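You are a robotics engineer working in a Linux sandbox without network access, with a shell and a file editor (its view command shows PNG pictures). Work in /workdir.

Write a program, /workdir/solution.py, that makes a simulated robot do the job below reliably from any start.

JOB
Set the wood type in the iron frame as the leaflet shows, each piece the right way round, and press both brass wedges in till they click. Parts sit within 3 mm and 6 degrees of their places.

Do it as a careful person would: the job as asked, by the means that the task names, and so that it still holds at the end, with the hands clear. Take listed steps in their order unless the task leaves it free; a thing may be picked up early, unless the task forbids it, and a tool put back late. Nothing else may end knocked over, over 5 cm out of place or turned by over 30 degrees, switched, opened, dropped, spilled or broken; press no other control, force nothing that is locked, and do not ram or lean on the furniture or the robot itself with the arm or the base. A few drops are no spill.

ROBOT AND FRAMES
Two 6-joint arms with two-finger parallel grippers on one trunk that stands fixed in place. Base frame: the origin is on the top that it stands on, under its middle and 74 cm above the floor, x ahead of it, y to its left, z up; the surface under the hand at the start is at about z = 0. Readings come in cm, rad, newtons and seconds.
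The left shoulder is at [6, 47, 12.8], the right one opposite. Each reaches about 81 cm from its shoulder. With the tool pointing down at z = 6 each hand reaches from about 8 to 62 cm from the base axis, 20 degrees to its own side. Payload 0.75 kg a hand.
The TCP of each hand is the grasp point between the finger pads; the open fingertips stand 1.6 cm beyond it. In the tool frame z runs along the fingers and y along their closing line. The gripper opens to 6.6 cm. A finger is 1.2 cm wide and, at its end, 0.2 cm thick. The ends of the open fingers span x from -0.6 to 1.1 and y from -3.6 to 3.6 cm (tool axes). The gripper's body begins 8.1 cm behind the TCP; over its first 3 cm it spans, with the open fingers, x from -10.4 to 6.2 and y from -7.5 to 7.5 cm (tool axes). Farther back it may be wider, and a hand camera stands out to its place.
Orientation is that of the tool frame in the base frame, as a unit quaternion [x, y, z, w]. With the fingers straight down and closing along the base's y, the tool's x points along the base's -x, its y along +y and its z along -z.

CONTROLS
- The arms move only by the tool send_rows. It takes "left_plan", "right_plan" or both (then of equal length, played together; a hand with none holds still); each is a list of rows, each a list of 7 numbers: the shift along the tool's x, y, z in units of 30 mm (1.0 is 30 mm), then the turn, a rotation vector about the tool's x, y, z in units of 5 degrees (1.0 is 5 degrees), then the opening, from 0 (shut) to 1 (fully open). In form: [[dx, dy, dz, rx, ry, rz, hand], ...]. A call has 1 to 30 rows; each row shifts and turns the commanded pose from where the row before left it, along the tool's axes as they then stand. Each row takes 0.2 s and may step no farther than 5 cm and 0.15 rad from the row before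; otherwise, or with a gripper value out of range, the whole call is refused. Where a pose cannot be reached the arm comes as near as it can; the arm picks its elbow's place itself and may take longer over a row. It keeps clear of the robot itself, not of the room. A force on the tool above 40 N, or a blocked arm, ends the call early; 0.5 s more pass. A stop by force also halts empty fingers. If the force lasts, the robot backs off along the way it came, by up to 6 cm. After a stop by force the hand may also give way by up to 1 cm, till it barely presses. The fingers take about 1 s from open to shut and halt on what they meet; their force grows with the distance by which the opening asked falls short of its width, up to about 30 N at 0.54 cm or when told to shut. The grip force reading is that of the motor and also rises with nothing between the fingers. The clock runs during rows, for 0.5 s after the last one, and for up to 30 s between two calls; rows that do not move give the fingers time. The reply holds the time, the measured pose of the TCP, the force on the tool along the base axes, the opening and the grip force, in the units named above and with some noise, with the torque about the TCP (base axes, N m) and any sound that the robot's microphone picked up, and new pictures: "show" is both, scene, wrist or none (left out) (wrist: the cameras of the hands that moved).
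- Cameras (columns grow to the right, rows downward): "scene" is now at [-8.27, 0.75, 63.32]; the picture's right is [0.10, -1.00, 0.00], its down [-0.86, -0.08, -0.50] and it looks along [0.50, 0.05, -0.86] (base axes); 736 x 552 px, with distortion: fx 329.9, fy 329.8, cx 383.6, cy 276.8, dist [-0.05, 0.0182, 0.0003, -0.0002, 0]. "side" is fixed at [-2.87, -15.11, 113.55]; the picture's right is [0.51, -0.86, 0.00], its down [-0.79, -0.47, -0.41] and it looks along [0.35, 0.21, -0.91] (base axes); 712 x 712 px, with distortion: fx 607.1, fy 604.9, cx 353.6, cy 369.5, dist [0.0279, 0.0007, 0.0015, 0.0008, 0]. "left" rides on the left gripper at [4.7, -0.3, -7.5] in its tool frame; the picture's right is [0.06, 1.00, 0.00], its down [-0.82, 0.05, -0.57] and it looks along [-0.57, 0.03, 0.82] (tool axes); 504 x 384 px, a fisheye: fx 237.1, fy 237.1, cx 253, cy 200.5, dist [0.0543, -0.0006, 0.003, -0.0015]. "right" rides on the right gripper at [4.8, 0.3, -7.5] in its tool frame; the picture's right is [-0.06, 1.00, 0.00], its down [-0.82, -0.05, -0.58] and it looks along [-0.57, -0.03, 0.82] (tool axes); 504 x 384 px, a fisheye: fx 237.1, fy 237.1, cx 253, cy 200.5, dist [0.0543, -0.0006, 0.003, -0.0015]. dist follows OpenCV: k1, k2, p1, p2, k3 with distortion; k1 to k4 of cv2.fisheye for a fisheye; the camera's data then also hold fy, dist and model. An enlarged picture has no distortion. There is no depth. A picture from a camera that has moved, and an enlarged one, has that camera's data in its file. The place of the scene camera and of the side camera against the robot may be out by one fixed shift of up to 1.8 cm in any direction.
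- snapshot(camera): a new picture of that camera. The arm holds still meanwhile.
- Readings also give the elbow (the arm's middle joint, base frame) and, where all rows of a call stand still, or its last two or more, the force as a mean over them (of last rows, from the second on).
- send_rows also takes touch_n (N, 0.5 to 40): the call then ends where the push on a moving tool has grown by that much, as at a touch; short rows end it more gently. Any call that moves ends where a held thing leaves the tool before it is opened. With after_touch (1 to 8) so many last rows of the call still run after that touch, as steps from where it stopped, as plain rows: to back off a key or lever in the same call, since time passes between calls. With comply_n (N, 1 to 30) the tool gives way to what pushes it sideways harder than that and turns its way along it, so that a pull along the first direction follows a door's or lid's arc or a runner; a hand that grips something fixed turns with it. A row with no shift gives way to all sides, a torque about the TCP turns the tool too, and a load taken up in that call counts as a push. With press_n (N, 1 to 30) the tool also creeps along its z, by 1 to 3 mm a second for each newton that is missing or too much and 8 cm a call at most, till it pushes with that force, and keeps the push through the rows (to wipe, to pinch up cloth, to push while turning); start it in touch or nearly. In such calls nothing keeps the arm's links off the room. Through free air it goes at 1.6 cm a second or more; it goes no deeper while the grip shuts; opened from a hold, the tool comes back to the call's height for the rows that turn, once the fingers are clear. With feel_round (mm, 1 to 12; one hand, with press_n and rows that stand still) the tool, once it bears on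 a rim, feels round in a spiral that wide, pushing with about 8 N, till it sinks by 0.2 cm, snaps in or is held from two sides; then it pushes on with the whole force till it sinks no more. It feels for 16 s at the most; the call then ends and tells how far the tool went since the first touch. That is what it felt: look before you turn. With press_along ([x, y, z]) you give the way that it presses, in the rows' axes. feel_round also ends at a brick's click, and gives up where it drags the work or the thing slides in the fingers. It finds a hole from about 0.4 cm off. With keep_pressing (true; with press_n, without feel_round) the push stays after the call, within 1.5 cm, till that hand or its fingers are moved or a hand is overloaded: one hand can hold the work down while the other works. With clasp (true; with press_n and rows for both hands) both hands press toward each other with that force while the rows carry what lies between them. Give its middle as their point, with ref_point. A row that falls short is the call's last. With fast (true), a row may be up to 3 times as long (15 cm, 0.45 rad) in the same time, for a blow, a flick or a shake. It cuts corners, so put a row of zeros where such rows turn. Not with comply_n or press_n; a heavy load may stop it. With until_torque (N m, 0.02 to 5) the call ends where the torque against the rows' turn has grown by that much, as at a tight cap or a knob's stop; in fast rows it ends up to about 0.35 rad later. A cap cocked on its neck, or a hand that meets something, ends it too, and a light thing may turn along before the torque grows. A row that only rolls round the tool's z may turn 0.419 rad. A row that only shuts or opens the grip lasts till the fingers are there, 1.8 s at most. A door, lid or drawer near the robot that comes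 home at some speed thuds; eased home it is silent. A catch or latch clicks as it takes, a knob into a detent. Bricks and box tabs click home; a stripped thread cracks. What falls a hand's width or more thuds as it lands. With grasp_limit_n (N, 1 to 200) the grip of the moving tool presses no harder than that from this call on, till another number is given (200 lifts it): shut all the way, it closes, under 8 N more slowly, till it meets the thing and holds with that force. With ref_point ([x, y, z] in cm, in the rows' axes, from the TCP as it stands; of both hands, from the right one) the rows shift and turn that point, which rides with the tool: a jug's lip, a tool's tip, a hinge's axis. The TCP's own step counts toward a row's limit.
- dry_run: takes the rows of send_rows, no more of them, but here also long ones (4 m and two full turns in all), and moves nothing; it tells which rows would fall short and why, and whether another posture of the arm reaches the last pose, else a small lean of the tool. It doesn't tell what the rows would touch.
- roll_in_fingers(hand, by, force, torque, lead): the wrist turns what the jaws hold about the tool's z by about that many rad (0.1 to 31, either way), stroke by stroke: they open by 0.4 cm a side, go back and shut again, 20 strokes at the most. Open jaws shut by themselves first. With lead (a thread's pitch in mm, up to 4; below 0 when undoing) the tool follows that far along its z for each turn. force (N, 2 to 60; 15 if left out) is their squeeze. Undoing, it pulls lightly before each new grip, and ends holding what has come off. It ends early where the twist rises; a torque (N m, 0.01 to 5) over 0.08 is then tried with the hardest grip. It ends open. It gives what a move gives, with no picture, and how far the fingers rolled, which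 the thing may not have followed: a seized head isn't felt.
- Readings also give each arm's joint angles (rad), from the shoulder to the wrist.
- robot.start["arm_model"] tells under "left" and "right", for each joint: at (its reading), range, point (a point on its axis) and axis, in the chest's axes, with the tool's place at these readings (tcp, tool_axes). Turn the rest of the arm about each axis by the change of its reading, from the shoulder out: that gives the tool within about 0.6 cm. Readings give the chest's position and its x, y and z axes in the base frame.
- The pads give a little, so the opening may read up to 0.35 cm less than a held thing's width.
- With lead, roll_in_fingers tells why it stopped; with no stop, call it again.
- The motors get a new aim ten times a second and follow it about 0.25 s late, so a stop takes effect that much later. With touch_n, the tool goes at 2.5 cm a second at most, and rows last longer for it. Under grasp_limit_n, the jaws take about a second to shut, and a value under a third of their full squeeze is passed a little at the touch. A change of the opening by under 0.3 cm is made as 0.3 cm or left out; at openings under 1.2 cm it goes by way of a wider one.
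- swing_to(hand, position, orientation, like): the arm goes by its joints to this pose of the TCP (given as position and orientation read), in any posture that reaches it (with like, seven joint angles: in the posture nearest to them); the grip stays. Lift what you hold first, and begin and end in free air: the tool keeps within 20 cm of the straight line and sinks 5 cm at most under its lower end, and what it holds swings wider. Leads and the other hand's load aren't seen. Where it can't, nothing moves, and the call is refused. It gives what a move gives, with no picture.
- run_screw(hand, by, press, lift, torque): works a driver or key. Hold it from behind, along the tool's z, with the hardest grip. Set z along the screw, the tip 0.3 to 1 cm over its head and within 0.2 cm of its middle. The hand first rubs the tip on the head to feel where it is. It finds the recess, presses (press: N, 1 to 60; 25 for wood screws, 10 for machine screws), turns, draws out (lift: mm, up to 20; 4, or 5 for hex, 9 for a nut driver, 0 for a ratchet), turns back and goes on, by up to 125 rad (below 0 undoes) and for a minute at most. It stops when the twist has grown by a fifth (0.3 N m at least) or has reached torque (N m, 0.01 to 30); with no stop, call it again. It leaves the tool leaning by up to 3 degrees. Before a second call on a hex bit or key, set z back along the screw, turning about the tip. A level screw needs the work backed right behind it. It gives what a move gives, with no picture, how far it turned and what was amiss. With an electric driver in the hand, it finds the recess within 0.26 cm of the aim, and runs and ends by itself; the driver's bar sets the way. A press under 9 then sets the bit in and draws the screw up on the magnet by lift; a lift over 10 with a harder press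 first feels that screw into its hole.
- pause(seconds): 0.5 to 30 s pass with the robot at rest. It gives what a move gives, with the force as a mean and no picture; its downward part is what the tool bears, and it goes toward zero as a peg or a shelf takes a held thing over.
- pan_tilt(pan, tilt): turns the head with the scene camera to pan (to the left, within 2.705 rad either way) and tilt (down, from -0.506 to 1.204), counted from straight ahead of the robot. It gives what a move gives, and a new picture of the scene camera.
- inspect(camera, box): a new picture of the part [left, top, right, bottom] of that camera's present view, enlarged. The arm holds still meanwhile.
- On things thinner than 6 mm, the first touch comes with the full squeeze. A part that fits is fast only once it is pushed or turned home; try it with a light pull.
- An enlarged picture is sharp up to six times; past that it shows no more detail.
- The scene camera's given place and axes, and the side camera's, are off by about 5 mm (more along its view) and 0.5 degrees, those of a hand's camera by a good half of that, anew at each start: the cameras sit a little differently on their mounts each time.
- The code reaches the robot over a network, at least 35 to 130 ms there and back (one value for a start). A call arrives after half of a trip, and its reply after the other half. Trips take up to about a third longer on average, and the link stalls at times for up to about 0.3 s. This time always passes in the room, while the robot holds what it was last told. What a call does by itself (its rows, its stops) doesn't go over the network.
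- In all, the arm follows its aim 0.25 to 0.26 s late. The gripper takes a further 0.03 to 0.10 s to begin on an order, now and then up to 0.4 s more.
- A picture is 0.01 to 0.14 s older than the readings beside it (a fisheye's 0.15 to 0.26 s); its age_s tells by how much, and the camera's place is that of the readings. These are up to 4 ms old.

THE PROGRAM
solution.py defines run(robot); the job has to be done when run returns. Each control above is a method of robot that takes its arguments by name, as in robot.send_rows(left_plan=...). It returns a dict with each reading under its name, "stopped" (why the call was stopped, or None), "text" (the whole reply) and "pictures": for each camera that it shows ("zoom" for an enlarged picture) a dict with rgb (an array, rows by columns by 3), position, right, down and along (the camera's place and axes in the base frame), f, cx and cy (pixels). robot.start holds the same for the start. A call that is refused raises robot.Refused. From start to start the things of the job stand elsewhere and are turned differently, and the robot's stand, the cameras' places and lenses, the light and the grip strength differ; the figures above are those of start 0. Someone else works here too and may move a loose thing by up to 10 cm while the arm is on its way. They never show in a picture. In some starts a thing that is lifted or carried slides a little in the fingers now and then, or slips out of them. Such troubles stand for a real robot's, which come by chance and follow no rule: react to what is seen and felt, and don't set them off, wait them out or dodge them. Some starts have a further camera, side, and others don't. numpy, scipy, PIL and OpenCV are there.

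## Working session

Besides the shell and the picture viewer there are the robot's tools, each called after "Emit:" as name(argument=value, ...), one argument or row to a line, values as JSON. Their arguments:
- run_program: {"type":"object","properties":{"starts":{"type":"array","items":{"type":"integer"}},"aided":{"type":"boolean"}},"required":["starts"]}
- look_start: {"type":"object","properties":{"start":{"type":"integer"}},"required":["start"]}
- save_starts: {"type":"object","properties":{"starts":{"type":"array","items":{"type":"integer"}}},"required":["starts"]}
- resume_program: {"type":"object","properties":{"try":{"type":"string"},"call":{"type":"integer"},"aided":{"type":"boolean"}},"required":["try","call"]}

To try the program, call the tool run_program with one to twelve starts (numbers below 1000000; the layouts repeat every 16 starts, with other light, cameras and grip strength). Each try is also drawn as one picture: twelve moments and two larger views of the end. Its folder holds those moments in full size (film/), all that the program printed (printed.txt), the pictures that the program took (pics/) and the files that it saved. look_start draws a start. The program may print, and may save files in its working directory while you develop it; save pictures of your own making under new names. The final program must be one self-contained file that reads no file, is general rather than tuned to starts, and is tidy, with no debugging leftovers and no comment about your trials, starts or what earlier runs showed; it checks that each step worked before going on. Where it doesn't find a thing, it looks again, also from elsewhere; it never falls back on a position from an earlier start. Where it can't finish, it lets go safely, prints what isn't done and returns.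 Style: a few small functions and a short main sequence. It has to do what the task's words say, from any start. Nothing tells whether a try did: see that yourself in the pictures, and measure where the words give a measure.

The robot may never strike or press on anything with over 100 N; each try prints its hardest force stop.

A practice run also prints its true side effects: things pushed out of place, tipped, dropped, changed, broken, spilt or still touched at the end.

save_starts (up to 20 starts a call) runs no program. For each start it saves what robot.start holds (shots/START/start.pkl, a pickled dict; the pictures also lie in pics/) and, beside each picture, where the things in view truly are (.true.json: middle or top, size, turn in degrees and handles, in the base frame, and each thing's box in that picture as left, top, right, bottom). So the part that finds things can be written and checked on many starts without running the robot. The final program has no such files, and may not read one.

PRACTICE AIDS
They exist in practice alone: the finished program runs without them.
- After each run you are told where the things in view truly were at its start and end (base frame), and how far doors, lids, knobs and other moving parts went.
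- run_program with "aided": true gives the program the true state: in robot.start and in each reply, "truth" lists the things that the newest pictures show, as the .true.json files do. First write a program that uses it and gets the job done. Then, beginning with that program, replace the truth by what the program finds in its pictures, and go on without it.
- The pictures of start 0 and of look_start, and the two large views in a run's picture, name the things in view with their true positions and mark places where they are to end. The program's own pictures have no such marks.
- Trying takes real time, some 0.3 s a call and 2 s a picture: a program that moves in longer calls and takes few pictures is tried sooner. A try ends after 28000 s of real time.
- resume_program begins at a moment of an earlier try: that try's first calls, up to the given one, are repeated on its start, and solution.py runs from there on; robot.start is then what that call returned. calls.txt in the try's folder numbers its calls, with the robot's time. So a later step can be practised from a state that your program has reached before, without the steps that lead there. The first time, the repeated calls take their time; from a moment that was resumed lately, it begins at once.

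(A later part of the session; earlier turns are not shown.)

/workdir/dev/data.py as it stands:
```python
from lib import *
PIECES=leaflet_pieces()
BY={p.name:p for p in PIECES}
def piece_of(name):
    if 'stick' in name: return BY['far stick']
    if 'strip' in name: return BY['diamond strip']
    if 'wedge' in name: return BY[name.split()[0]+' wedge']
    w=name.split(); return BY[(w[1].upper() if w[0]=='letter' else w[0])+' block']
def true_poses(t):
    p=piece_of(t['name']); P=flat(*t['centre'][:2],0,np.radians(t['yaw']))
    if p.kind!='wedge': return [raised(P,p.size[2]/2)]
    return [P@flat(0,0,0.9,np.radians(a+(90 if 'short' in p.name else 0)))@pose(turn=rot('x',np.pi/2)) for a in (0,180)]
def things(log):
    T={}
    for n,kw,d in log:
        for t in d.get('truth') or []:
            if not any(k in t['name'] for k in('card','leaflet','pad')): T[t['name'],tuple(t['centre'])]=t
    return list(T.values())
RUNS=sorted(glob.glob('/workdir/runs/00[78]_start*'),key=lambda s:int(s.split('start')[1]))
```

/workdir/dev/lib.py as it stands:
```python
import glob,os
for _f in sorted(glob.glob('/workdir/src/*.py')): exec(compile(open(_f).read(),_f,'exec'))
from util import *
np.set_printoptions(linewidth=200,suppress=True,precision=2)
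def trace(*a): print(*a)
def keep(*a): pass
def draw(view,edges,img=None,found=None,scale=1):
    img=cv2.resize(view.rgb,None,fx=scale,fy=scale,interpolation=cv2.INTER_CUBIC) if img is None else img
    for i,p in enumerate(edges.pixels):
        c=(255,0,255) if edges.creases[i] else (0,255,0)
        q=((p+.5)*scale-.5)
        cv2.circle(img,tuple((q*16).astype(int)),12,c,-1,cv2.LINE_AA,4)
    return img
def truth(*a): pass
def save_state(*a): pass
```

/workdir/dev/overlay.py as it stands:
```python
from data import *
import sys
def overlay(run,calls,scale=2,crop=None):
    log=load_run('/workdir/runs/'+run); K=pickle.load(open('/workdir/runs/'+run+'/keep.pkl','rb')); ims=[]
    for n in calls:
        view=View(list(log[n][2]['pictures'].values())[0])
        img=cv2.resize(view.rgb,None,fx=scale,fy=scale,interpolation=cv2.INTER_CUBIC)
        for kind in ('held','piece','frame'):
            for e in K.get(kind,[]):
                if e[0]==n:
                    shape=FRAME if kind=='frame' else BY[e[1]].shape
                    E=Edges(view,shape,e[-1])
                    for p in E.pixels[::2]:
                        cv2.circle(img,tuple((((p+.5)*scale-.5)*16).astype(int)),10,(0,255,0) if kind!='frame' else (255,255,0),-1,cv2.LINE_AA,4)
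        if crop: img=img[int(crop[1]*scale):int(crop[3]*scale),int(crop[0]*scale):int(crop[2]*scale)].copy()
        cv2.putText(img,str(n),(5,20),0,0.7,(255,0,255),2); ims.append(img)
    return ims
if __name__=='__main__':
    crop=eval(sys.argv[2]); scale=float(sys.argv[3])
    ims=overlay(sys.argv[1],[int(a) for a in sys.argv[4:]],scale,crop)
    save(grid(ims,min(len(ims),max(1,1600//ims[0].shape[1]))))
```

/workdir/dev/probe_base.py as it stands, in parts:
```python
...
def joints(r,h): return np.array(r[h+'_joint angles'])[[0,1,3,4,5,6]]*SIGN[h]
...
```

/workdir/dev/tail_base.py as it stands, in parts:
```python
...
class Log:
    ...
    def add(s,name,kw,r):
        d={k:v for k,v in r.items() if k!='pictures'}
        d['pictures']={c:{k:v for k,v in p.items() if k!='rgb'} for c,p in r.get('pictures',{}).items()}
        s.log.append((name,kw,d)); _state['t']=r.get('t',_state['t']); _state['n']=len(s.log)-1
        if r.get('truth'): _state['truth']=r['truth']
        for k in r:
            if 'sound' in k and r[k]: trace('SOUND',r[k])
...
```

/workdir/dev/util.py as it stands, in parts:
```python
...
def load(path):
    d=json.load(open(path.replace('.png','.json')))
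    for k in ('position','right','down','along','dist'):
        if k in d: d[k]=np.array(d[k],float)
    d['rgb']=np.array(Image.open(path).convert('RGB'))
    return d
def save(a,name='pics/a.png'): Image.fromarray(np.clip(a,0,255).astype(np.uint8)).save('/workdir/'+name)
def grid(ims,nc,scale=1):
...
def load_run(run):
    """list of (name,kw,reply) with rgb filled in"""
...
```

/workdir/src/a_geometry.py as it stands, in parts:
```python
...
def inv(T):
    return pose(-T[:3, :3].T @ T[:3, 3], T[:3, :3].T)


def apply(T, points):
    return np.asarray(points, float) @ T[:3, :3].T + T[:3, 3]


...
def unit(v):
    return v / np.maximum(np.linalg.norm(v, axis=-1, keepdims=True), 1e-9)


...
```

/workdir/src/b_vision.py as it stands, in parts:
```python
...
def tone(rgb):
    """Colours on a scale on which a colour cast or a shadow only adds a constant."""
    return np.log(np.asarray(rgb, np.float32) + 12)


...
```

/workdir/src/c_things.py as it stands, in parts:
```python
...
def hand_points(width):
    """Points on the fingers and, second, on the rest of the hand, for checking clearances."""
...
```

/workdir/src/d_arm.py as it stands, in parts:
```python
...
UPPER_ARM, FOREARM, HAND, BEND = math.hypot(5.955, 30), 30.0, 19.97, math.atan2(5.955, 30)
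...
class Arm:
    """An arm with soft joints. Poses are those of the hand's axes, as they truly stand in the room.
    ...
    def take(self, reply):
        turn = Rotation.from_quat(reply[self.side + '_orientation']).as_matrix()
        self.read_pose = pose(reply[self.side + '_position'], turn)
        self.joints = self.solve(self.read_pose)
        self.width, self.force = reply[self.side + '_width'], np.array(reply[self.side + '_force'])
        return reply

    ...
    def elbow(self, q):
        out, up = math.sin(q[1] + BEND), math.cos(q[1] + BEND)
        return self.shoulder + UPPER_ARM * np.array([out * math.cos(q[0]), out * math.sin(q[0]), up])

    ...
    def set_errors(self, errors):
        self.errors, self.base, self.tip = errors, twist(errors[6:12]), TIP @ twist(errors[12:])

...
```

Emit:
run_program(
  starts=[9,10,14],
  aided=true,
)

```text
start 9: the program ran to its end; ended at 1223 s after 551 calls; force stops 0; side effects: none; picture: runs/019_start9/film.png
truly, at the start (base frame, cm): star type block middle [46.3, 6.0, 1.2], turned 133.0 degrees; letter s type block middle [23.8, 6.8, 1.2], turned -91.0 degrees; letter k type block middle [47.2, 15.9, 1.2], turned -57.0 degrees; letter n type block middle [16.4, 31.7, 1.2], turned -45.0 degrees; letter a type block middle [33.6, 7.5, 1.2], turned -10.0 degrees; letter h type block middle [17.5, 0.9, 1.2], turned -30.0 degrees; letter t type block middle [21.7, 22.7, 1.2], turned -76.0 degrees; heart type block middle [33.8, 29.0, 1.2], turned 129.0 degrees; diamond border strip middle [39.5, -42.8, 1.2], turned -95.0 degrees; spacing stick middle [30.5, -63.3, 0.7], turned -2.0 degrees; spacing stick middle [18.4, -33.5, 0.7], turned -29.0 degrees; long brass wedge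 middle [46.0, -37.6, 0.9], turned 108.0 degrees; short brass wedge middle [44.8, -54.0, 0.9], turned -54.0 degrees; type layout card middle [65.7, 7.7, 10.7], turned -96.0 degrees; leaflet middle [61.2, -35.6, 13.3], turned -95.0 degrees
truly, at the end (base frame, cm): star type block middle [34.6, -5.5, 3.2], turned -90.0 degrees; letter s type block middle [34.6, -7.9, 3.2], turned -90.0 degrees; letter k type block middle [34.6, -10.5, 3.2], turned -90.0 degrees; letter n type block middle [34.5, -13.2, 3.2], turned 90.0 degrees; letter a type block middle [34.9, -16.1, 3.2], turned -90.0 degrees; letter h type block middle [34.7, -18.9, 3.2], turned -90.0 degrees; letter t type block middle [34.6, -21.4, 3.2], turned -90.0 degrees; heart type block middle [34.8, 41.5, 2.1], turned 0.0 degrees; diamond border strip middle [39.9, -15.0, 3.2], turned -90.0 degrees; spacing stick middle [31.1, -15.0, 2.7], turned 90.0 degrees; spacing stick middle [38.3, -15.0, 2.7], turned -90.0 degrees; long brass wedge middle [46.0, -37.6, 0.9], turned 108.0 degrees; short brass wedge middle [44.8, -54.0, 0.9], turned -54.0 degrees; leaflet middle [61.2, -35.6, 13.3], turned -95.0 degrees
cannot roll diamond strip
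rolled diamond strip [0. 1. 0.]
rolled S block [-1.  0.  0.]
rolled heart block [0. 1. 0.]
roll failed T block the left hand would have to swing round too low down
cannot roll T block
rolled T block [ 0.  0. -1.]
cannot roll long wedge
rolled long wedge [ 0.  0. -1.]
Looking again, because no hand can get at the heart block.
Looking again, because no hand can get at the heart block.
Looking again, because no hand can get at the heart block.
Looking again, because no hand can get at the heart block.
Not done: the star block is not in its place.
Not done: the S block is not in its place.
Not done: the K block is not in its place.
Not done: the N block is not in its place.
Not done: the H block is not in its place.
Not done: the T block is not in its place.
Not done: the heart block is not in its place.
Not done: the long wedge is not in its place.
Not done: the short wedge is not in its place.

start 10: the program ran to its end; ended at 1926 s after 846 calls; force stops 0; side effects: none; picture: runs/019_start10/film.png
truly, at the start (base frame, cm): star type block middle [40.7, 50.3, 1.2], turned -178.0 degrees; letter s type block middle [25.0, 36.6, 1.2], turned -73.0 degrees; letter k type block middle [46.2, 25.1, 1.2], turned -132.0 degrees; letter n type block middle [30.8, 55.0, 1.2], turned -113.0 degrees; letter a type block middle [12.0, 32.2, 1.2], turned 89.0 degrees; letter h type block middle [14.0, 8.0, 1.2], turned 54.0 degrees; letter t type block middle [27.4, 28.4, 1.2], turned -122.0 degrees; heart type block middle [41.6, 36.5, 1.2], turned 33.0 degrees; diamond border strip middle [27.5, -13.1, 1.2], turned -6.0 degrees; spacing stick middle [38.9, -21.7, 0.7], turned 171.0 degrees; spacing stick middle [26.3, -30.3, 0.7], turned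 11.0 degrees; long brass wedge middle [28.2, -38.9, 0.9], turned -132.0 degrees; short brass wedge middle [46.4, -38.0, 0.9], turned 108.0 degrees; type layout card middle [65.6, 30.0, 10.7], turned -93.0 degrees; leaflet middle [64.0, -14.2, 13.3], turned -93.0 degrees
truly, at the end (base frame, cm): star type block middle [35.2, 14.4, 3.2], turned -90.0 degrees; letter s type block middle [35.2, 12.0, 3.2], turned -90.0 degrees; letter k type block middle [35.2, 9.5, 3.2], turned -90.0 degrees; letter n type block middle [35.2, 6.7, 3.2], turned 90.0 degrees; letter a type block middle [35.2, 3.9, 3.2], turned -90.0 degrees; letter h type block middle [35.2, 1.1, 3.2], turned -90.0 degrees; letter t type block middle [35.2, -1.4, 3.2], turned -90.0 degrees; heart type block middle [35.2, -3.7, 3.2], turned -90.0 degrees; diamond border strip middle [40.0, 5.0, 3.2], turned -90.0 degrees; spacing stick middle [32.0, 5.0, 2.7], turned 90.0 degrees; spacing stick middle [38.3, 5.0, 2.7], turned -90.0 degrees; long brass wedge middle [30.2, 5.0, 3.9], turned -90.0 degrees; short brass wedge middle [43.6, -42.2, 1.1], turned 91.0 degrees
cannot roll diamond strip
rolled diamond strip [0. 1. 0.]
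rolled H block [1. 0. 0.]
cannot roll K block
rolled K block [ 0. -1.  0.]
rolled S block [-1.  0.  0.]
cannot roll S block
rolled S block [ 0.  0. -1.]
rolled short wedge [ 0.  0. -1.]
Looking again, because the diamond strip is not where it was.
Looking again, because the long wedge did not click.
Looking again, because the long wedge did not click.
Looking again, because the long wedge did not click.
Looking again, because the long wedge stands too high to be in its notch.
Looking again, because the long wedge stands too high to be in its notch.
Looking again, because no hand can get at the long wedge.
Looking again, because no hand can get at the long wedge.
Looking again, because the long wedge is not where it was.
Looking again, because no hand can get at the long wedge.
Looking again, because no hand can get at the long wedge.
Not done: the long wedge is not in its place.
Not done: the short wedge is not in its place.

start 14: the program ran to its end; ended at 1341 s after 585 calls; force stops 0; side effects: none; picture: runs/019_start14/film.png
truly, at the start (base frame, cm): star type block middle [31.7, 10.8, 1.2], turned -139.0 degrees; letter s type block middle [26.5, 19.4, 1.2], turned -134.0 degrees; letter k type block middle [15.6, 0.5, 1.2], turned 17.0 degrees; letter n type block middle [36.5, 21.1, 1.2], turned 164.0 degrees; letter a type block middle [32.6, 35.6, 1.2], turned 47.0 degrees; letter h type block middle [45.5, -0.5, 1.2], turned 149.0 degrees; letter t type block middle [19.7, 28.8, 1.2], turned 151.0 degrees; heart type block middle [15.6, 35.7, 1.2], turned -132.0 degrees; diamond border strip middle [13.3, -26.1, 1.2], turned 3.0 degrees; spacing stick middle [28.5, -34.0, 0.7], turned 2.0 degrees; spacing stick middle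 [38.4, -54.8, 0.7], turned 104.0 degrees; long brass wedge middle [19.3, -41.9, 0.9], turned 119.0 degrees; short brass wedge middle [29.7, -52.2, 0.9], turned 15.0 degrees; leaflet middle [56.6, -28.7, 13.3], turned -89.0 degrees; type layout card middle [60.5, 13.3, 10.7], turned -87.0 degrees
truly, at the end (base frame, cm): star type block middle [29.6, -0.5, 3.2], turned -90.0 degrees; letter s type block middle [29.6, -2.9, 3.2], turned -90.0 degrees; letter k type block middle [29.6, -5.5, 3.2], turned -90.0 degrees; letter n type block middle [29.6, -8.2, 3.2], turned 90.0 degrees; letter a type block middle [25.4, 40.0, 1.2], turned 49.0 degrees; letter h type block middle [45.5, -0.5, 1.2], turned 149.0 degrees; letter t type block middle [12.5, 3.2, 1.2], turned -45.0 degrees; heart type block middle [15.6, 35.7, 1.2], turned -132.0 degrees; diamond border strip middle [34.9, -10.0, 3.2], turned -90.0 degrees; spacing stick middle [33.3, -10.0, 2.7], turned 90.0 degrees; spacing stick middle [26.1, -10.1, 2.7], turned 90.0 degrees; long brass wedge middle [19.3, -41.9, 0.9], turned 119.0 degrees; short brass wedge middle [29.7, -52.2, 0.9], turned 15.0 degrees; leaflet middle [56.6, -28.7, 13.3], turned -89.0 degrees
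cannot roll diamond strip
rolled diamond strip [0. 1. 0.]
rolled N block [1. 0. 0.]
rolled T block [0. 1. 0.]
cannot roll K block
rolled K block [-1.  0.  0.]
cannot roll K block
rolled K block [ 0.  0. -1.]
cannot roll long wedge
rolled long wedge [0. 0. 1.]
Looking again, because the diamond strip was not seen in its place.
Looking again, because the N block is not where it was.
Looking again, because the N block is not where it was.
Looking again, because the fingers missed the A block.
Looking again, because the left hand met something on its way down.
Looking again, because the left hand met something on its way down.
Looking again, because the left hand met something on its way down.
Looking again, because the left hand met something on its way down.
Not done: the star block is not in its place.
Not done: the S block is not in its place.
Not done: the K block is not in its place.
Not done: the N block is not in its place.
Not done: the A block is not in its place.
Not done: the H block is not in its place.
Not done: the T block is not in its place.
Not done: the heart block is not in its place.
Not done: the long wedge is not in its place.
Not done: the short wedge is not in its place.
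```

```bash
cd /workdir && grep -v -e match -e route -e settle -e TRUE runs/019_start9/trace.txt | cut -c1-170 | grep -A26 "MOVE heart" | head -60; echo; grep -v -e match -e route -e settle runs/019_start10/trace.txt | cut -c1-170 | grep -A62 "MOVE long wedge" | head -75
```

```text
[608 1356] MOVE long wedge right final 1.36 6.60 20.00 20.00
[612 1375] piece long wedge 0.68 71 0.39 [ 28.62 -40.56   1.1 ] [ 0.24 -0.23  0.  ]
[617 1382] piece long wedge 0.58 94 0.29 [ 28.91 -40.3    1.11] [0.3  0.25 0.01]
[619 1386] gripped long wedge 4.93 5.00 [ 0.02 -0.02 -0.11 -0.17  0.07  0.13]
[622 1394]    slip? 0.56 116 0.58 120
[622 1394] held long wedge 0.56 116 [ 0.01  0.12 -0.29 -0.02  0.08 -0.26]
[627 1399]    slip? 0.57 119 0.58 120
[627 1399] held long wedge 0.57 119 [ 0.01  0.13 -0.27 -0.02  0.07 -0.21]
[627 1399] frame right 0.84 165 [-0.04  0.02  0.01 -0.33  0.06  0.01]
[633 1406] touch [ 0.03 -0.18 -0.18] [-0.24  0.1   0.92] aim [-0.21  0.    0.77] [-0.5  1.3  5.2] 1.29
[633 1406]    TRUE long brass wedge [30.1, 5.2, 4.6] -90.00 tilt 90 true-believed [-1.54 -0.96 -0.02]
[634 1407] touch [-0.51 -0.43  0.36] [0.22 0.05 0.92] aim [0.59 0.   0.77] [ 6.6 19.5 -4.3] 1.33
[634 1407]    TRUE long brass wedge [30.1, 4.7, 4.6] -90.00 tilt 90 true-believed [-1.5  -0.91 -0.02]
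[635 1413] touch [-0.52 -0.95  0.09] [0.05 0.06 0.46] aim [0.3  0.   0.25] [ -2.7 -11.   -0.7] 1.03
[635 1413]    TRUE long brass wedge [30.1, 4.9, 4.2] -90.00 tilt 91 true-believed [-1.53 -0.93  0.04]
[636 1414] touch [-0.4  -0.61  0.04] [0.03 0.05 0.4 ] aim [ 0.1  0.  -0.1] [ -2.  -13.1   3. ] 1.02
[636 1414]    TRUE long brass wedge [30.1, 4.9, 4.1] -90.00 tilt 91 true-believed [-1.51 -0.91  0.  ]
[639 1418] piece long wedge 0.67 52 0.45 [30.7   3.44  3.1 ] [-0.3   0.06  0.  ]
[639 1418] in frame long wedge [  -0.03   -0.26    0.     -0.     -0.   -178.49]
[639 1418]    TRUE long brass wedge [30.1, 4.9, 3.7] -90.00 tilt 119 true-believed [-1.45 -0.61  0.6 ]
[645 1444] frame left 0.86 133 [ 0.06 -0.02 -0.04  0.02 -0.03 -0.  ]
[648 1450] press 6 [ 0.13 -5.25  2.67] [0.8 0.3 9.9] ['']
[649 1453] press 14 [ 0.16 -5.17  2.65] [-1.8  2.8 15.6] ['', '']
[650 1456] press 21 [ 0.34 -5.05  2.61] [-1.   2.3 22.5] ['', '', '']
[651 1459] press 28 [ 0.51 -4.94  2.57] [-3.   6.9 28.4] ['', '', '', '']
[652 1460]    TRUE long brass wedge [30.1, 5.0, 3.7] -90.00 tilt 120 true-believed [-1.55 -0.61  0.6 ]
[657 1467] press 6 [ 0.03 -5.84  2.47] [-0.3  0.   7.9] ['']
[658 1470] press 14 [ 0.31 -6.14  2.24] [-3.4  2.8 15.4] ['', '']
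[659 1473] press 21 [ 0.64 -6.62  1.53] [-4.2  2.  22.6] ['', '', '']
[660 1476] press 28 [ 0.64 -6.62  1.53] [-6.3  5.8 30. ] ['', '', '', '']
[661 1478]    TRUE long brass wedge [30.2, 5.0, 3.8] -90.00 tilt 129 true-believed [-1.55 -0.51  0.7 ]
[665 1484] press 6 [-0.23 -5.2   2.69] [ 0.2 -1.2  6.9] ['']
[666 1487] press 14 [-0.16 -5.14  2.65] [-0.4  2.5 16.4] ['', '']
[667 1490] press 21 [-0.03 -5.07  2.61] [-2.1  4.4 22. ] ['', '', '']
[668 1493] press 28 [ 0.14 -4.95  2.59] [-3.3  6.  29.3] ['', '', '', '']
[669 1494]    TRUE long brass wedge [30.1, 5.0, 3.7] -90.00 tilt 120 true-believed [-1.55 -0.61  0.6 ]
[669 1494] TROUBLE the long wedge did not click
[674 1507] scene 0 0.89
[675 1507] check 0.75 376
[675 1507]       merits star block 0.73 0.39
[675 1507]       merits K block 0.67 0.33
[675 1507]       merits A block 0.68 0.28
[675 1507]       merits T block 0.74 0.50
[675 1507]       merits heart block 0.57 0.35
[675 1507]    check diamond strip 0.97 0.91 [-0.06  0.04 -0.03 -0.   -0.   -0.04]
[675 1507]    check star block 0.86 0.94 [ 0.02  0.07 -0.   -0.    0.   -0.03]
[675 1507]    check S block 0.89 0.81 [ 0.02  0.08  0.    0.    0.   -0.29]
[675 1507]    check K block 0.79 0.86 [ 0.    0.08  0.   -0.   -0.    0.04]
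[675 1507]    check N block 0.72 0.70 [ 0.08 -0.03  0.   -0.    0.    0.35]
[675 1507]    check A block 0.84 0.87 [-0.03  0.08 -0.   -0.   -0.   -0.14]
[675 1507]    check H block 0.84 0.67 [ 0.02 -0.01 -0.   -0.   -0.   -0.05]
[675 1507]    check T block 0.84 0.91 [-0.06  0.07  0.   -0.   -0.    0.03]
[675 1507]    check heart block 0.85 0.93 [-0.07  0.05  0.   -0.    0.    1.81]
[675 1507]    check long wedge 0.61 0.92 [  -0.09    0.31    0.01   -0.     -0.   -178.94]
[675 1507]    check far stick 0.66 0.97 [-0.05  0.55 -0.01 -0.   -0.    0.  ]
[675 1507]    check near stick 0.21 0.91 [ 0.01 -0.31 -0.04  0.   -0.   -0.21]
[676 1512] scene 0.00 0.87
[678 1514] scene 0 0.88
[679 1514] check 0.74 376
[679 1514]       merits star block 0.73 0.40
[679 1514]       merits K block 0.66 0.37
[679 1514]       merits A block 0.66 0.26
[679 1514]       merits T block 0.75 0.50
--
[829 1872] MOVE long wedge right final 2.20 6.60 45.00 45.00
[832 1885]       merits long wedge 0.18 0.37
[832 1885]    askew? 0.37 0.79 [ -0.01  -0.04   0.32  -0.24 164.81 -69.83]
[832 1885] piece long wedge 0.92 56 0.78 [31.23  3.44  3.85] [ 0.01  0.1  -0.05]
[832 1885] TROUBLE the long wedge is not where it was
[835 1896] scene 0 0.88
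[836 1896] check 0.75 408
[836 1896]       merits star block 0.73 0.37
[836 1896]       merits K block 0.67 0.33
[836 1896]       merits A block 0.67 0.27
[836 1896]       merits T block 0.74 0.48
```

```bash
cd /workdir && grep -e "match.*wedge" -e "merits.*wedge" -e ROLL runs/019_start10/trace.txt | sed 's/np.float32//g' | cut -c1-170 | head -24; echo;  grep -v -e match -e route -e settle runs/019_start14/trace.txt | cut -c1-170 | grep -B14 -e "TROUBLE the diamond" -e "TROUBLE the N" -e "TROUBLE the fing" | head -90; cd dev; export OMP_NUM_THREADS=1;  python replay.py 019 2>&1 | grep -e runs/ -e ended
```

```text
[10 19] match [('long wedge', 15.4, (0.93)), ('short wedge', 10.9, (0.95))]
[11 19] match [('short wedge', 13.3, (0.96)), ('star block', 0.0, 0.0)]
[11 19]       merits short wedge 0.74 0.38
[67 166] ROLL H block [19.   16.    1.31] [1. 0. 0.]
[93 248] ROLL S block [19.    4.    1.15] [-1.  0.  0.]
[115 326] ROLL short wedge [ 44.  -44.    1.1] [ 0.  0. -1.]
[122 363]       merits short wedge 0.63 0.41
[146 424] ROLLED
[150 427] match [('long wedge', 15.3, (0.92)), ('short wedge', 11.0, (0.91))]
[151 427] match [('short wedge', 11.0, (0.82)), ('star block', 0.0, 0.0)]
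[151 427]       merits short wedge 0.28 0.20
[179 464] match [('long wedge', 15.4, (0.92)), ('short wedge', 11.0, (0.95))]
[180 464] match [('short wedge', 11.5, (0.86)), ('star block', 0.0, 0.0)]
[180 464]       merits short wedge 0.28 0.25
[675 1507] match [('short wedge', 0.1, 0.01)]
[677 1512] match [('short wedge', 11.3, (0.89))]
[710 1589] match [('short wedge', 0.8, 0.11)]
[712 1595] match [('short wedge', 11.5, (0.88))]
[712 1595]       merits short wedge 0.28 0.24
[747 1674] match [('short wedge', 0.0, 0.0)]
[749 1680] match [('short wedge', 11.1, (0.85))]
[749 1680]       merits short wedge 0.28 0.24
[779 1748] match [('long wedge', 11.9, (0.97)), ('short wedge', 9.3, (0.95))]
[779 1748] match [('short wedge', 0.7, 0.09)]

[167 422]    wall? 1.00 -0.17 [-4.7 -7.5 -0.2]
[168 424]    wall? 1.50 -0.07 [-4.5 -9.6  0. ]
[169 425]    wall? 2.00 0.44 [ -6.1 -13.7   1.1]
[170 429] touch [-0.34 -0.72 -0.36] [-0.07 -0.79  0.09] aim [-0.45 -1.    0.4 ] [ 4.7  5.1 -2.7] 1.48
[170 429]    TRUE diamond border strip [34.1, -10.0, 3.3] -90.00 tilt 1 true-believed [ 0.98 -1.68  0.06]
[171 430] touch [0.01 0.08 0.52] [ 0.   -0.99  0.16] aim [-0.  -1.   0.2] [5.7 8.4 0.1] 1.51
[171 430]    TRUE diamond border strip [33.9, -10.1, 3.4] -89.00 tilt 1 true-believed [ 1.   -1.67  0.09]
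[172 431] touch [-0.41 -0.3   0.05] [-0.08 -0.14  0.09] aim [0.   0.2  0.15] [-10.   -9.8   1.8] 1.46
[172 431]    TRUE diamond border strip [34.8, -10.0, 3.3] -90.00 tilt 1 true-believed [ 0.99 -1.63  0.06]
[173 432] touch [ 0.07 -0.48  0.6 ] [-0.07 -0.18 -0.1 ] aim [ 0.    0.1  -0.05] [-0.8  2.  12.6] 1.47
[173 432]    TRUE diamond border strip [34.7, -10.0, 3.2] -90.00 tilt 0 true-believed [ 0.98 -1.69  0.15]
[176 436] piece diamond strip 0.56 349 0.10 [36.29 -9.02  3.12] [-0.09 -0.02 -0.03]
[176 436] in frame diamond strip [-0.07 -0.18  0.    0.   -0.    0.6 ]
[176 436]    TRUE diamond border strip [34.6, -10.0, 3.2] -90.00 tilt 0 true-believed [ 0.98 -1.79  0.05]
[176 436] TROUBLE the diamond strip was not seen in its place
--
[337 740] held K block 0.73 118 [-0.02  0.02  0.01 -0.    0.87 -0.02]
[342 744]    slip? 0.64 106 0.44 78
[342 744] held K block 0.64 106 [-0.02  0.02  0.01 -0.01  0.8  -0.04]
[342 744] frame right 0.95 169 [ 0.01 -0.01 -0.02  0.21  0.07 -0.18]
[345 749] touch [ 0.12 -0.25  0.03] [ 0.64  0.08 -0.  ] aim [ 0.6 -0.   0. ] [-0.6 -0.3  2.8] 1.44
[345 749]    TRUE letter k type block [29.7, -6.2, 3.4] -90.00 tilt 1 true-believed [ 0.96 -1.67  0.  ]
[346 750] touch [-0.12 -0.   -0.29] [-0.13 -0.07 -0.18] aim [-0.25 -0.    0.  ] [-3.9 -8.9  0. ] 1.41
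[346 750]    TRUE letter k type block [29.6, -5.5, 3.2] -90.00 tilt 0 true-believed [ 1.04 -1.61 -0.02]
[349 754] piece K block 0.67 114 0.00 [31.22 -4.54  2.93] [ 0.03 -0.09 -0.22]
[349 754] in frame K block [-0.04 -0.47 -0.22 -0.    0.   -0.18]
[349 754]    TRUE letter k type block [29.6, -5.5, 3.2] -90.00 tilt 0 true-believed [ 0.95 -1.63  0.27]
[349 754] MOVE N block left [14.    0.    1.15] 2.38 4.32 52.00 38.00
[354 773]       merits N block 0.30 0.50
[354 773] piece N block 0.55 87 0.50 [44.17 31.94  2.11] [ 0.33 -0.05  0.01]
[354 773] TROUBLE the N block is not where it was
--
[363 787]       merits heart block 0.68 0.47
[366 787]       merits A block 0.78 0.37
[368 792] scene 0.60 0.90
[371 794] scene -0.60 0.93
[374 794]       merits T block 0.45 0.51
[374 794]       merits N block 0.50 0.46
[374 794] MOVE N block left [14.    4.    1.15] 2.90 4.32 38.00 52.00
[377 812]       merits N block 0.56 0.34
[377 812] piece N block 0.62 98 0.50 [43.72 32.    2.1 ] [-0.17  0.03 -0.  ]
[382 830] piece N block 0.54 129 0.53 [43.88 32.05  2.13] [0.17 0.05 0.03]
[384 835] gripped N block 2.28 2.72 [ 0.04  0.02  0.07 -0.02  0.12 -0.07]
[390 862] held N block 0.74 177 [-0.03  0.01 -0.19  4.54  0.14  0.04]
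[398 875] MOVE N block right final 0.02 5.80 0.00 0.00
[405 908] piece N block 0.39 113 0.59 [14.02  4.16  1.27] [-0.04  0.28 -0.06]
[405 908] TROUBLE the N block is not where it was
--
[473 1083] held N block 0.95 165 [-0.01 -0.01 -0.02  0.04  0.05 -0.  ]
[473 1083] frame right 0.76 130 [-0.04  0.05  0.08 -0.26  0.27 -0.23]
[476 1087] touch [-0.17 -0.18 -0.51] [ 0.68  0.12 -0.06] aim [ 0.6 -0.   0. ] [-0.3  0.   2.7] 1.60
[476 1087]    TRUE letter n type block [29.8, -9.0, 3.3] 89.00 tilt 0 true-believed [ 0.97 -1.64 -0.04]
[477 1088] touch [-0.35 -0.67 -0.01] [-0.05 -0.15 -0.17] aim [-0.25  0.    0.  ] [-4.3 -9.5  0.1] 1.57
[477 1088]    TRUE letter n type block [29.6, -8.2, 3.2] 90.00 tilt 1 true-believed [ 0.9  -1.56 -0.03]
[480 1092] piece N block 0.86 144 0.90 [31.2  -7.28  3.29] [0.05 0.   0.14]
[480 1092] in frame N block [-0.06 -0.52  0.14 -0.   -0.    0.01]
[480 1092]    TRUE letter n type block [29.6, -8.2, 3.2] 90.00 tilt 0 true-believed [ 0.9  -1.61 -0.09]
[480 1092] MOVE A block left final 1.64 5.80 33.00 33.00
[486 1117]       merits A block 0.75 0.40
[486 1117] piece A block 0.93 257 1.00 [33.89 36.45  1.21] [0.17 0.22 0.06]
[491 1130] piece A block 0.00 0 0.00 [33.88 36.44  1.2 ] [-0.01 -0.01 -0.  ]
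[493 1134] gripped A block 0.00 4.20 [-0.09  0.01  0.02 -0.13  0.05  0.05]
[494 1136] TROUBLE the fingers missed the A block
/workdir/runs/019_start10 846 847 133
/workdir/runs/019_start14 585 586 90
/workdir/runs/019_start9 551 552 95
```

```bash
cd /workdir/dev && export OMP_NUM_THREADS=1 && python - <<'E'
from data import *
from overlay import overlay
log=load_run('/workdir/runs/019_start10')
z=list(log[10][2]['pictures'].values())[0]['rgb']
a=[cv2.resize(z,(480,360),interpolation=cv2.INTER_AREA)]
a+= [cv2.resize(i,(480,360)) for i in overlay('019_start10',[612,617],3,(170,90,330,210))]
save(grid(a,3))
E
grep -v -e match -e route -e settle ../runs/019_start14/trace.txt | cut -c1-170 | grep -A60 "TROUBLE the fingers missed" | grep -v -e check -e scene | head -30
```

```text
[494 1136] TROUBLE the fingers missed the A block
[500 1156]       merits star block 0.72 0.35
[500 1156]       merits K block 0.64 0.28
[502 1160]       merits long wedge 0.84 0.39
[503 1160]       merits short wedge 0.70 0.32
[504 1160]       merits heart block 0.68 0.46
[505 1160]       merits T block 0.64 0.50
[506 1160]       merits A block 0.79 0.36
[507 1160] MOVE A block left final 2.16 5.80 33.00 33.00
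[510 1176]       merits A block 0.77 0.44
[510 1176] piece A block 0.95 262 0.99 [26.6  40.82  1.27] [0.09 0.19 0.12]
[515 1190] piece A block 0.98 283 0.95 [26.6  40.88  1.31] [0.   0.06 0.04]
[520 1196] TROUBLE the left hand met something on its way down
[525 1213]       merits star block 0.72 0.36
[525 1213]       merits K block 0.64 0.28
[527 1217]       merits short wedge 0.70 0.32
[528 1217]       merits long wedge 0.82 0.37
[529 1217]       merits heart block 0.67 0.46
[530 1217]       merits T block 0.64 0.51
[531 1217]       merits A block 0.79 0.37
[532 1217] MOVE A block left final 2.74 5.80 22.00 22.00
[535 1234]       merits A block 0.87 0.43
[535 1234] piece A block 0.96 280 1.00 [26.59 40.87  1.33] [0.08 0.2  0.18]
[540 1242] TROUBLE the left hand met something on its way down
[545 1258]       merits star block 0.73 0.36
[545 1258]       merits K block 0.64 0.28
[547 1263]       merits short wedge 0.70 0.32
[548 1263]       merits long wedge 0.83 0.39
[549 1263]       merits heart block 0.69 0.46
[550 1263]       merits T block 0.64 0.51
```

View /workdir/pics/a.png

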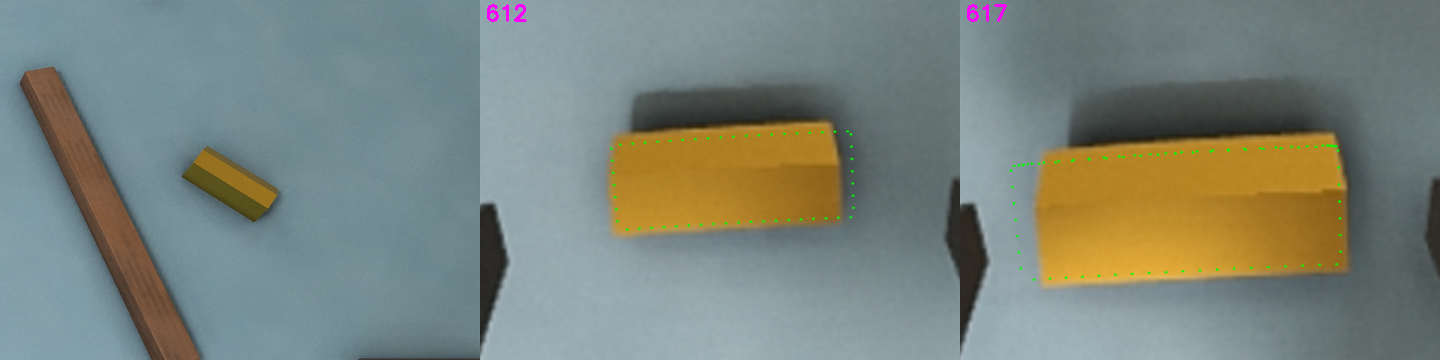

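```bash
cd /workdir/dev && export OMP_NUM_THREADS=1 && awk '/^\[51[5-9] |^\[520 |^\[53[5-9] |^\[540 /' ../runs/019_start14/trace.txt | cut -c1-200; python - <<'E'
import pickle,numpy as np
log=pickle.load(open('/workdir/runs/019_start14/log.pkl','rb'))
for n in (514,516,517,518,519,520,536,537,540):
    name,kw,r=log[n]
    print(n,name,len(kw.get('left_plan',[])),r.get('left_position'),r.get('left_joint angles'),r.get('left_force'),r.get('left_elbow'))
print(log[520][2]['text'][:900])
print(log[0][2]['arm_model']['left'])
E
```

```text
[515 1190] piece A block 0.98 283 0.95 [26.6  40.88  1.31] [0.   0.06 0.04]
[516 1192] settle left [-0.03 -0.2   0.77] [  0.   -31.5  -10.48 -21.54  27.45  23.82]
[517 1193] settle left [-0.04 -0.18  0.76] [  0.   -29.88 -11.31 -25.36  24.51  22.73]
[518 1194] settle left [-0.01 -0.22  0.74] [  0.   -30.04 -10.57 -23.38  21.26  25.27]
[519 1195] settle left [-0.01 -0.2   0.73] [  0.   -29.91  -9.22 -21.03  21.36  21.79]
[520 1196] TROUBLE the left hand met something on its way down
[535 1234]       merits A block 0.87 0.43
[535 1234] piece A block 0.96 280 1.00 [26.59 40.87  1.33] [0.08 0.2  0.18]
[536 1238] settle left [ 0.05 -0.18  0.63] [  0.96 -12.89 -19.41 -20.4   30.51  14.51]
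[537 1239] settle left [ 0.04 -0.17  0.62] [  0.   -11.57 -19.83 -19.1   32.51  13.7 ]
[538 1240] settle left [ 0.03 -0.16  0.61] [  0.   -11.75 -19.22 -19.57  31.69  13.5 ]
[539 1241] settle left [ 0.03 -0.15  0.61] [  0.   -12.12 -18.41 -19.08  31.13  14.69]
[540 1242] TROUBLE the left hand met something on its way down
514 send_rows 2 [24.29, 39.78, 3.71] [0.92, -0.185, 0.0, 2.616, -0.651, 0.998, -0.848] [0.3, 0.8, 1.8] [6.21, 46.7, 43.4]
516 send_rows 6 [24.25, 39.62, 3.22] [0.923, -0.169, 0.0, 2.623, -0.658, 0.972, -0.82] [0.6, -1.1, 4.2] [6.5, 46.43, 43.41]
517 send_rows 2 [24.24, 39.63, 3.21] [0.923, -0.169, 0.0, 2.623, -0.658, 0.972, -0.82] [0.6, -0.5, 3.2] [6.5, 46.31, 43.39]
518 send_rows 2 [24.27, 39.6, 3.19] [0.923, -0.169, 0.0, 2.623, -0.66, 0.97, -0.82] [0.0, -1.5, 4.0] [6.5, 46.31, 43.39]
519 send_rows 2 [24.26, 39.62, 3.18] [0.923, -0.169, 0.0, 2.625, -0.661, 0.97, -0.82] [0.3, -1.3, 3.4] [6.5, 46.31, 43.39]
520 send_rows 2 [24.24, 39.62, 3.12] [0.923, -0.166, 0.0, 2.625, -0.66, 0.97, -0.82] [-1.1, -0.3, 1.5] [6.6, 46.3, 43.38]
536 send_rows 14 [24.47, 39.53, 4.6] [0.738, -0.291, 0.0, 2.59, -0.443, 0.937, -1.183] [0.2, -1.2, 2.5] [3.81, 49.01, 43.2]
537 send_rows 2 [24.46, 39.54, 4.59] [0.738, -0.291, 0.0, 2.59, -0.443, 0.937, -1.183] [0.5, -0.5, 3.1] [3.81, 49.01, 43.2]
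540 send_rows 2 [24.43, 39.57, 4.56] [0.738, -0.291, 0.0, 2.592, -0.443, 0.935, -1.183] [0.9, -0.6, 0.8] [3.81, 49.01, 43.2]
t: 1195.6
left_position: [24.24, 39.62, 3.12]
left_orientation: [0.858, 0.435, 0.245, -0.122]
left_force: [-1.1, -0.3, 1.5]
left_wrist_torque: [0.19, 0.01, 0.05]
left_width: 5.8
left_grip_force: 0.0
left_joint angles: [0.923, -0.166, 0.0, 2.625, -0.66, 0.97, -0.82]
left_elbow: [6.6, 46.3, 43.38]
right_position: [24.05, -45.09, 33.76]
right_orientation: [0.04, 0.999, 0.0, 0.008]
right_force: [-0.2, 0.1, 0.2]
right_wrist_torque: [0.0, 0.02, -0.04]
right_width: 4.68
right_grip_force: 0.0
right_joint angles: [0.106, -0.518, 0.0, 1.681, -0.002, 1.965, 0.185]
right_elbow: [-3.59, -47.99, 41.78]
left joints allow a turn about the tool's z of: [2.094, -3.84]
chest position: [-0.03, 0.0, 12.8]
chest axes: [[1.0, 0.0, 0.0], [0.0, 1.0, 0.0], [0.0, 0.0, 1.0]]
head pan, tilt: [0.0, 1.0]
{'at': [1.08455, 0.53931, 0.0, 0.65363, 0.0014, 1.96594, 1.07757], 'range': [[-3.05433, 3.05433], [-1.81514, 1.22173], [0.0, 0.0], [0.03491, 3.10669], [-3.05433, 3.05433], [-1.8326, 2.19911], [-3.05433, 3.05433]], 'point': [[6.0, 47.0, -4.8], [6.0, 47.0, 0.0], [6.0, 47.0, 0.0], [15.59, 28.86, 22.69], [24.28, 12.43, 30.06], [28.62, 4.21, 33.75], [28.53, 4.36, 23.28]], 'axis': [[0.0, 0.0, -1.0], [0.8841, 0.4674, 0.0], [0.0, 0.0, 0.0], [0.8841, 0.4674, 0.0], [-0.4344, 0.8217, -0.3689], [0.8843, 0.4669, -0.0013], [0.0092, -0.0146, 0.9999]], 'slides': [False, False, False, False, False, False, False], 'tcp': [28.45, 4.5, 13.78], 'tool_axes': [[-0.9999, 0.0066, 0.0085], [0.0067, 0.9999, 0.0146], [-0.0084, 0.0146, -0.9999]]}
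```

```bash
cd /workdir/dev && export OMP_NUM_THREADS=1 && cat > t_self.py <<'E'
from lib import *
rows=[]
for f in sorted(glob.glob('/workdir/runs/01[5-9]_*/log.pkl')):
    log=pickle.load(open(f,'rb'))
    for side in ('left','right'):
        a=Arm.__new__(Arm); a.side=side; a.shoulder=np.array([6,47 if side=='left' else -47,12.8]); a.set_errors(np.zeros(18))
        for n,(name,kw,r) in enumerate(log):
            if side+'_plan' not in kw: continue
            a.take(r); T=a.pose; body=apply(T,hand_points(5.0)[1]); e=a.elbow(a.joints)
            d=np.hypot(*(body[:,:2]-a.shoulder[:2]).T); dz=np.maximum(body[:,2]-12.8,0); db=np.hypot(d,dz)
            u=unit(e-a.shoulder); t=np.clip((body-a.shoulder)@u,0,30); du=np.linalg.norm(body-a.shoulder-t[:,None]*u,axis=1)
            w=apply(T,(0,0,-HAND-1.6))
            rows.append((db.min(),du.min(),np.linalg.norm(w-a.shoulder),a.joints[2],f.split('/')[-2],n,side,body[db.argmin()]-a.shoulder,apply(inv(T),body[db.argmin()])))
rows.sort(key=lambda r:r[0])
seen=set()
for r in rows:
    k=(r[4],r[5]//12)
    if k in seen: continue
    seen.add(k); print('%.1f %.1f %.1f %.2f'%r[:4],*r[4:])
    if len(seen)>16: break
E
python t_self.py; grep -v -e match -e route -e settle ../runs/019_start14/trace.txt | cut -c1-170 | grep -e "MOVE A" -e "met something"
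```

```text
8.9 9.1 19.2 2.68 017_start13 420 right [ 2.61  8.54 -1.67] [ 5.8  1.4 -8.3]
9.1 9.1 21.5 2.60 016_start8 333 left [-0.95 -8.17  3.95] [ 3.3 -7.5 -9.7]
9.2 8.9 14.2 2.86 017_start17 476 right [ 1.13 -9.03  1.21] [  3.    3.5 -24.5]
9.3 9.3 22.2 2.57 017_start13 418 right [2.5  8.45 3.11] [ 5.8  1.4 -8.3]
9.6 9.6 21.0 2.63 016_start6 496 right [ 8.44  4.53 -0.57] [ 3.3  7.5 -9.7]
9.6 9.6 18.3 2.73 017_start17 480 right [ 8.03 -3.21  4.22] [ -0.5   7.5 -14.6]
9.6 9.7 19.3 2.68 019_start10 447 left [ 3.96 -8.79 -1.99] [ 5.8 -1.4 -8.3]
9.8 9.8 19.3 2.68 017_start10 270 left [ 4.01 -8.9  -2.12] [ 5.8 -1.4 -8.3]
9.9 9.9 19.3 2.69 017_start12 458 right [ 9.74  1.84 -0.19] [ -0.5   -7.5  -12.15]
10.0 10.0 22.9 2.56 016_start5 457 right [-0.87  9.22  3.83] [-4.3  7.5 -9.7]
10.0 10.0 23.5 2.54 016_start8 467 right [8.12 4.74 3.5 ] [-4.3  7.5 -9.7]
10.0 10.0 20.2 2.66 017_start12 455 right [9.83 1.55 1.34] [ -0.5   -7.5  -12.15]
10.1 10.2 14.7 2.83 017_start12 409 left [ 8.97 -4.65 -3.05] [  5.8   1.4 -11. ]
10.1 10.2 14.8 2.83 017_start12 407 left [ 8.99 -4.67 -3.02] [  5.8   1.4 -11. ]
10.4 10.4 19.8 2.69 019_start9 121 left [ 8.19 -6.35 -0.03] [-11.2   3.  -16.5]
10.4 10.4 19.7 2.69 018_start9 122 left [ 8.19 -6.44 -0.14] [-11.2   3.  -16.5]
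10.4 10.5 21.6 2.62 019_start9 200 right [ 6.73  7.98 -2.14] [-4.3  7.5 -9.7]
[480 1092] MOVE A block left final 1.64 5.80 33.00 33.00
[507 1160] MOVE A block left final 2.16 5.80 33.00 33.00
[520 1196] TROUBLE the left hand met something on its way down
[532 1217] MOVE A block left final 2.74 5.80 22.00 22.00
[540 1242] TROUBLE the left hand met something on its way down
[552 1263] MOVE A block left final 3.57 5.80 22.00 22.00
[561 1289] TROUBLE the left hand met something on its way down
[574 1311] MOVE A block left [14.   -4.    1.15] 1.41 5.80 0.00 0.00
[582 1330] TROUBLE the left hand met something on its way down
```

```bash
cd /workdir/dev && export OMP_NUM_THREADS=1 && grep -e "settle left" -e "TROUBLE" -e "MOVE.*left" ../runs/019_start14/trace.txt | awk -F'[][ ]+' '$2>375' | cut -c1-130 | head -40; python - <<'E'
import pickle,numpy as np
log=pickle.load(open('/workdir/runs/019_start14/log.pkl','rb'))
for n,(name,kw,r) in enumerate(log):
    t=r.get('text','')
    extra=[l for l in t.split('\n') if not l.startswith(('t:','left_','right_','chest','head pan','left joints allow','right joints allow')) and l.strip()]
    if extra and name in('send_rows','swing_to') and n>370: print(n,name,extra[:3])
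E
```

```text
[380 829] settle left [-0.11 -0.05  0.06] [-4.86 -5.11  2.29 13.43 -4.47 -4.85]
[381 830] settle left [-0.03 -0.07  0.01] [  0.     0.     0.   -10.81  -1.38   6.76]
[383 833] settle left [-0.04  0.06  0.03] [ 0.99 -2.37  0.51 10.26  0.4  -8.17]
[391 866] settle left [ 0.04 -0.16 -0.14] [-2.42  4.25 -2.26 -5.45 -6.55  7.4 ]
[392 867] settle left [-0.03  0.03 -0.35] [ 0.    0.    0.    1.97  0.   -6.46]
[393 868] settle left [ 0.12 -0.08 -0.18] [ 0.    4.85 -2.27 -5.58  0.    5.19]
[394 869] settle left [-0.   -0.02  0.01] [ 0.    0.    0.   -1.07  1.62 -0.31]
[405 908] TROUBLE the N block is not where it was
[425 933] MOVE N block left [ 14.   -24.     1.15] 4.16 5.80 38.00 52.00
[433 977] settle left [ 0.16  0.13 -0.09] [  2.85   2.83  -1.86 -12.82   5.24   4.79]
[434 978] settle left [-0.03  0.03 -0.2 ] [ 0.    0.    0.   -3.99  0.85  5.56]
[436 981] settle left [-0.04 -0.14  0.03] [ 0.   -1.09 -2.15  0.69 -8.47 -3.69]
[437 982] settle left [-0.03  0.1  -0.23] [ 0.    0.    0.   -5.33  3.9   0.  ]
[438 983] settle left [-0.02 -0.1  -0.05] [  0.     2.75   0.    13.66   0.   -10.61]
[446 1018] settle left [-0.28  0.05 -0.46] [  0.     8.07  -8.81  22.93  14.47 -13.43]
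[447 1019] settle left [-0.12  0.02 -0.24] [ 0.    3.52  0.81  0.    2.08 13.66]
[448 1020] settle left [-0.12  0.01 -0.21] [  0.     2.7    0.   -21.02   0.    13.27]
[449 1021] settle left [-0.01  0.06 -0.23] [  0.     0.     0.    20.17   4.85 -25.7 ]
[480 1092] MOVE A block left final 1.64 5.80 33.00 33.00
[489 1129] settle left [-0.24 -0.03 -0.26] [  0.    -0.76   7.89  -6.92 -11.65   0.05]
[490 1130] settle left [ 0.01 -0.08 -0.05] [ 0.    0.   -0.02 -1.15 -4.25  0.  ]
[492 1132] settle left [-0.05 -0.07 -0.03] [ 0.    0.29  1.57  2.17 -0.96 -6.46]
[494 1136] TROUBLE the fingers missed the A block
[507 1160] MOVE A block left final 2.16 5.80 33.00 33.00
[513 1189] settle left [ 0.02 -0.21 -0.08] [ 0.    4.48 -1.96 -0.25 -5.44 -1.7 ]
[514 1190] settle left [ 0.02  0.05 -0.08] [ 0.    0.    0.    0.   -6.09  0.  ]
[516 1192] settle left [-0.03 -0.2   0.77] [  0.   -31.5  -10.48 -21.54  27.45  23.82]
[517 1193] settle left [-0.04 -0.18  0.76] [  0.   -29.88 -11.31 -25.36  24.51  22.73]
[518 1194] settle left [-0.01 -0.22  0.74] [  0.   -30.04 -10.57 -23.38  21.26  25.27]
[519 1195] settle left [-0.01 -0.2   0.73] [  0.   -29.91  -9.22 -21.03  21.36  21.79]
[520 1196] TROUBLE the left hand met something on its way down
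[532 1217] MOVE A block left final 2.74 5.80 22.00 22.00
[536 1238] settle left [ 0.05 -0.18  0.63] [  0.96 -12.89 -19.41 -20.4   30.51  14.51]
[537 1239] settle left [ 0.04 -0.17  0.62] [  0.   -11.57 -19.83 -19.1   32.51  13.7 ]
[538 1240] settle left [ 0.03 -0.16  0.61] [  0.   -11.75 -19.22 -19.57  31.69  13.5 ]
[539 1241] settle left [ 0.03 -0.15  0.61] [  0.   -12.12 -18.41 -19.08  31.13  14.69]
[540 1242] TROUBLE the left hand met something on its way down
[552 1263] MOVE A block left final 3.57 5.80 22.00 22.00
[557 1285] settle left [ 0.05 -0.24  0.69] [ -4.11 -15.15 -18.99 -18.13  31.97   6.17]
[558 1286] settle left [ 0.03 -0.21  0.67] [  0.   -15.78 -17.57 -21.86  28.5    6.18]
516 send_rows ["left hand out of reach, approached as far as the arm can: row 4 (row 4: the arm would meet the robot's body; short by 0.3 cm and 0.0 rad)"]
517 send_rows ["left hand out of reach, approached as far as the arm can: row 1 (row 1: the arm would meet the robot's body; short by 0.4 cm and 0.017 rad)"]
```

```bash
cd /workdir/dev && export OMP_NUM_THREADS=1 && python - <<'E'
from lib import *
from collections import Counter
C=Counter()
for f in sorted(glob.glob('/workdir/runs/01[3-9]_*/log.pkl')):
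    log=pickle.load(open(f,'rb'))
    for n,(name,kw,r) in enumerate(log):
        t=r.get('text','')
        extra=[l for l in t.split('\n') if not l.startswith(('t:','left_','right_','chest','head pan','left joints allow','right joints allow')) and l.strip()]
        if extra and name in('send_rows','swing_to'):
            for e in extra:
                if 'reach' in e: print(f.split('/')[-2],n,e[:200], [k for k in r if k not in('text','truth','t','pictures') and not k.startswith(('left','right'))] if n==516 else '')
                else: C[''.join(c for c in e if not c.isdigit())[:90]]+=1
for k,v in C.most_common(): print(v,k)
log=pickle.load(open('/workdir/runs/019_start14/log.pkl','rb'))
a=Arm.__new__(Arm); side=a.side='left'; a.shoulder=np.array([6,47,12.8]); a.set_errors(np.zeros(18)); a.take(log[516][2]); T=a.pose
print(a.joints, T); body=apply(T,hand_points(5.0)[1]); d=np.hypot(*(body[:,:2]-a.shoulder[:2]).T); i=d.argmin(); print(d[i],body[i],hand_points(5.0)[1][i])
E
```

```text
013_start0 437 right hand out of reach, approached as far as the arm can: row 4 (row 4: joint 6 at its end (1 is at the shoulder); short by 0.8 cm and 0.017 rad) 
019_start14 516 left hand out of reach, approached as far as the arm can: row 4 (row 4: the arm would meet the robot's body; short by 0.3 cm and 0.0 rad) ['stopped', 'chest position', 'chest axes', 'head pan, tilt']
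019_start14 517 left hand out of reach, approached as far as the arm can: row 1 (row 1: the arm would meet the robot's body; short by 0.4 cm and 0.017 rad) 
25 heard: snap
3 stops so far: , the hardest at  N
3 stopped in row  (right hand): the held thing left the tool; the commanded pose is now the 
1 stopped in row  (right hand): the force on the tool passed its limit at  N (the readings a
[-0.92 -0.17  2.62  0.66  0.97  0.82] [[ 0.5   0.81  0.31 25.  ]
 [ 0.69 -0.59  0.42 40.64]
 [ 0.53  0.01 -0.85  2.12]
 [ 0.    0.    0.    1.  ]]
11.555420059744545 [14.88 39.6  12.15] [ -0.5   -7.5  -12.15]
```

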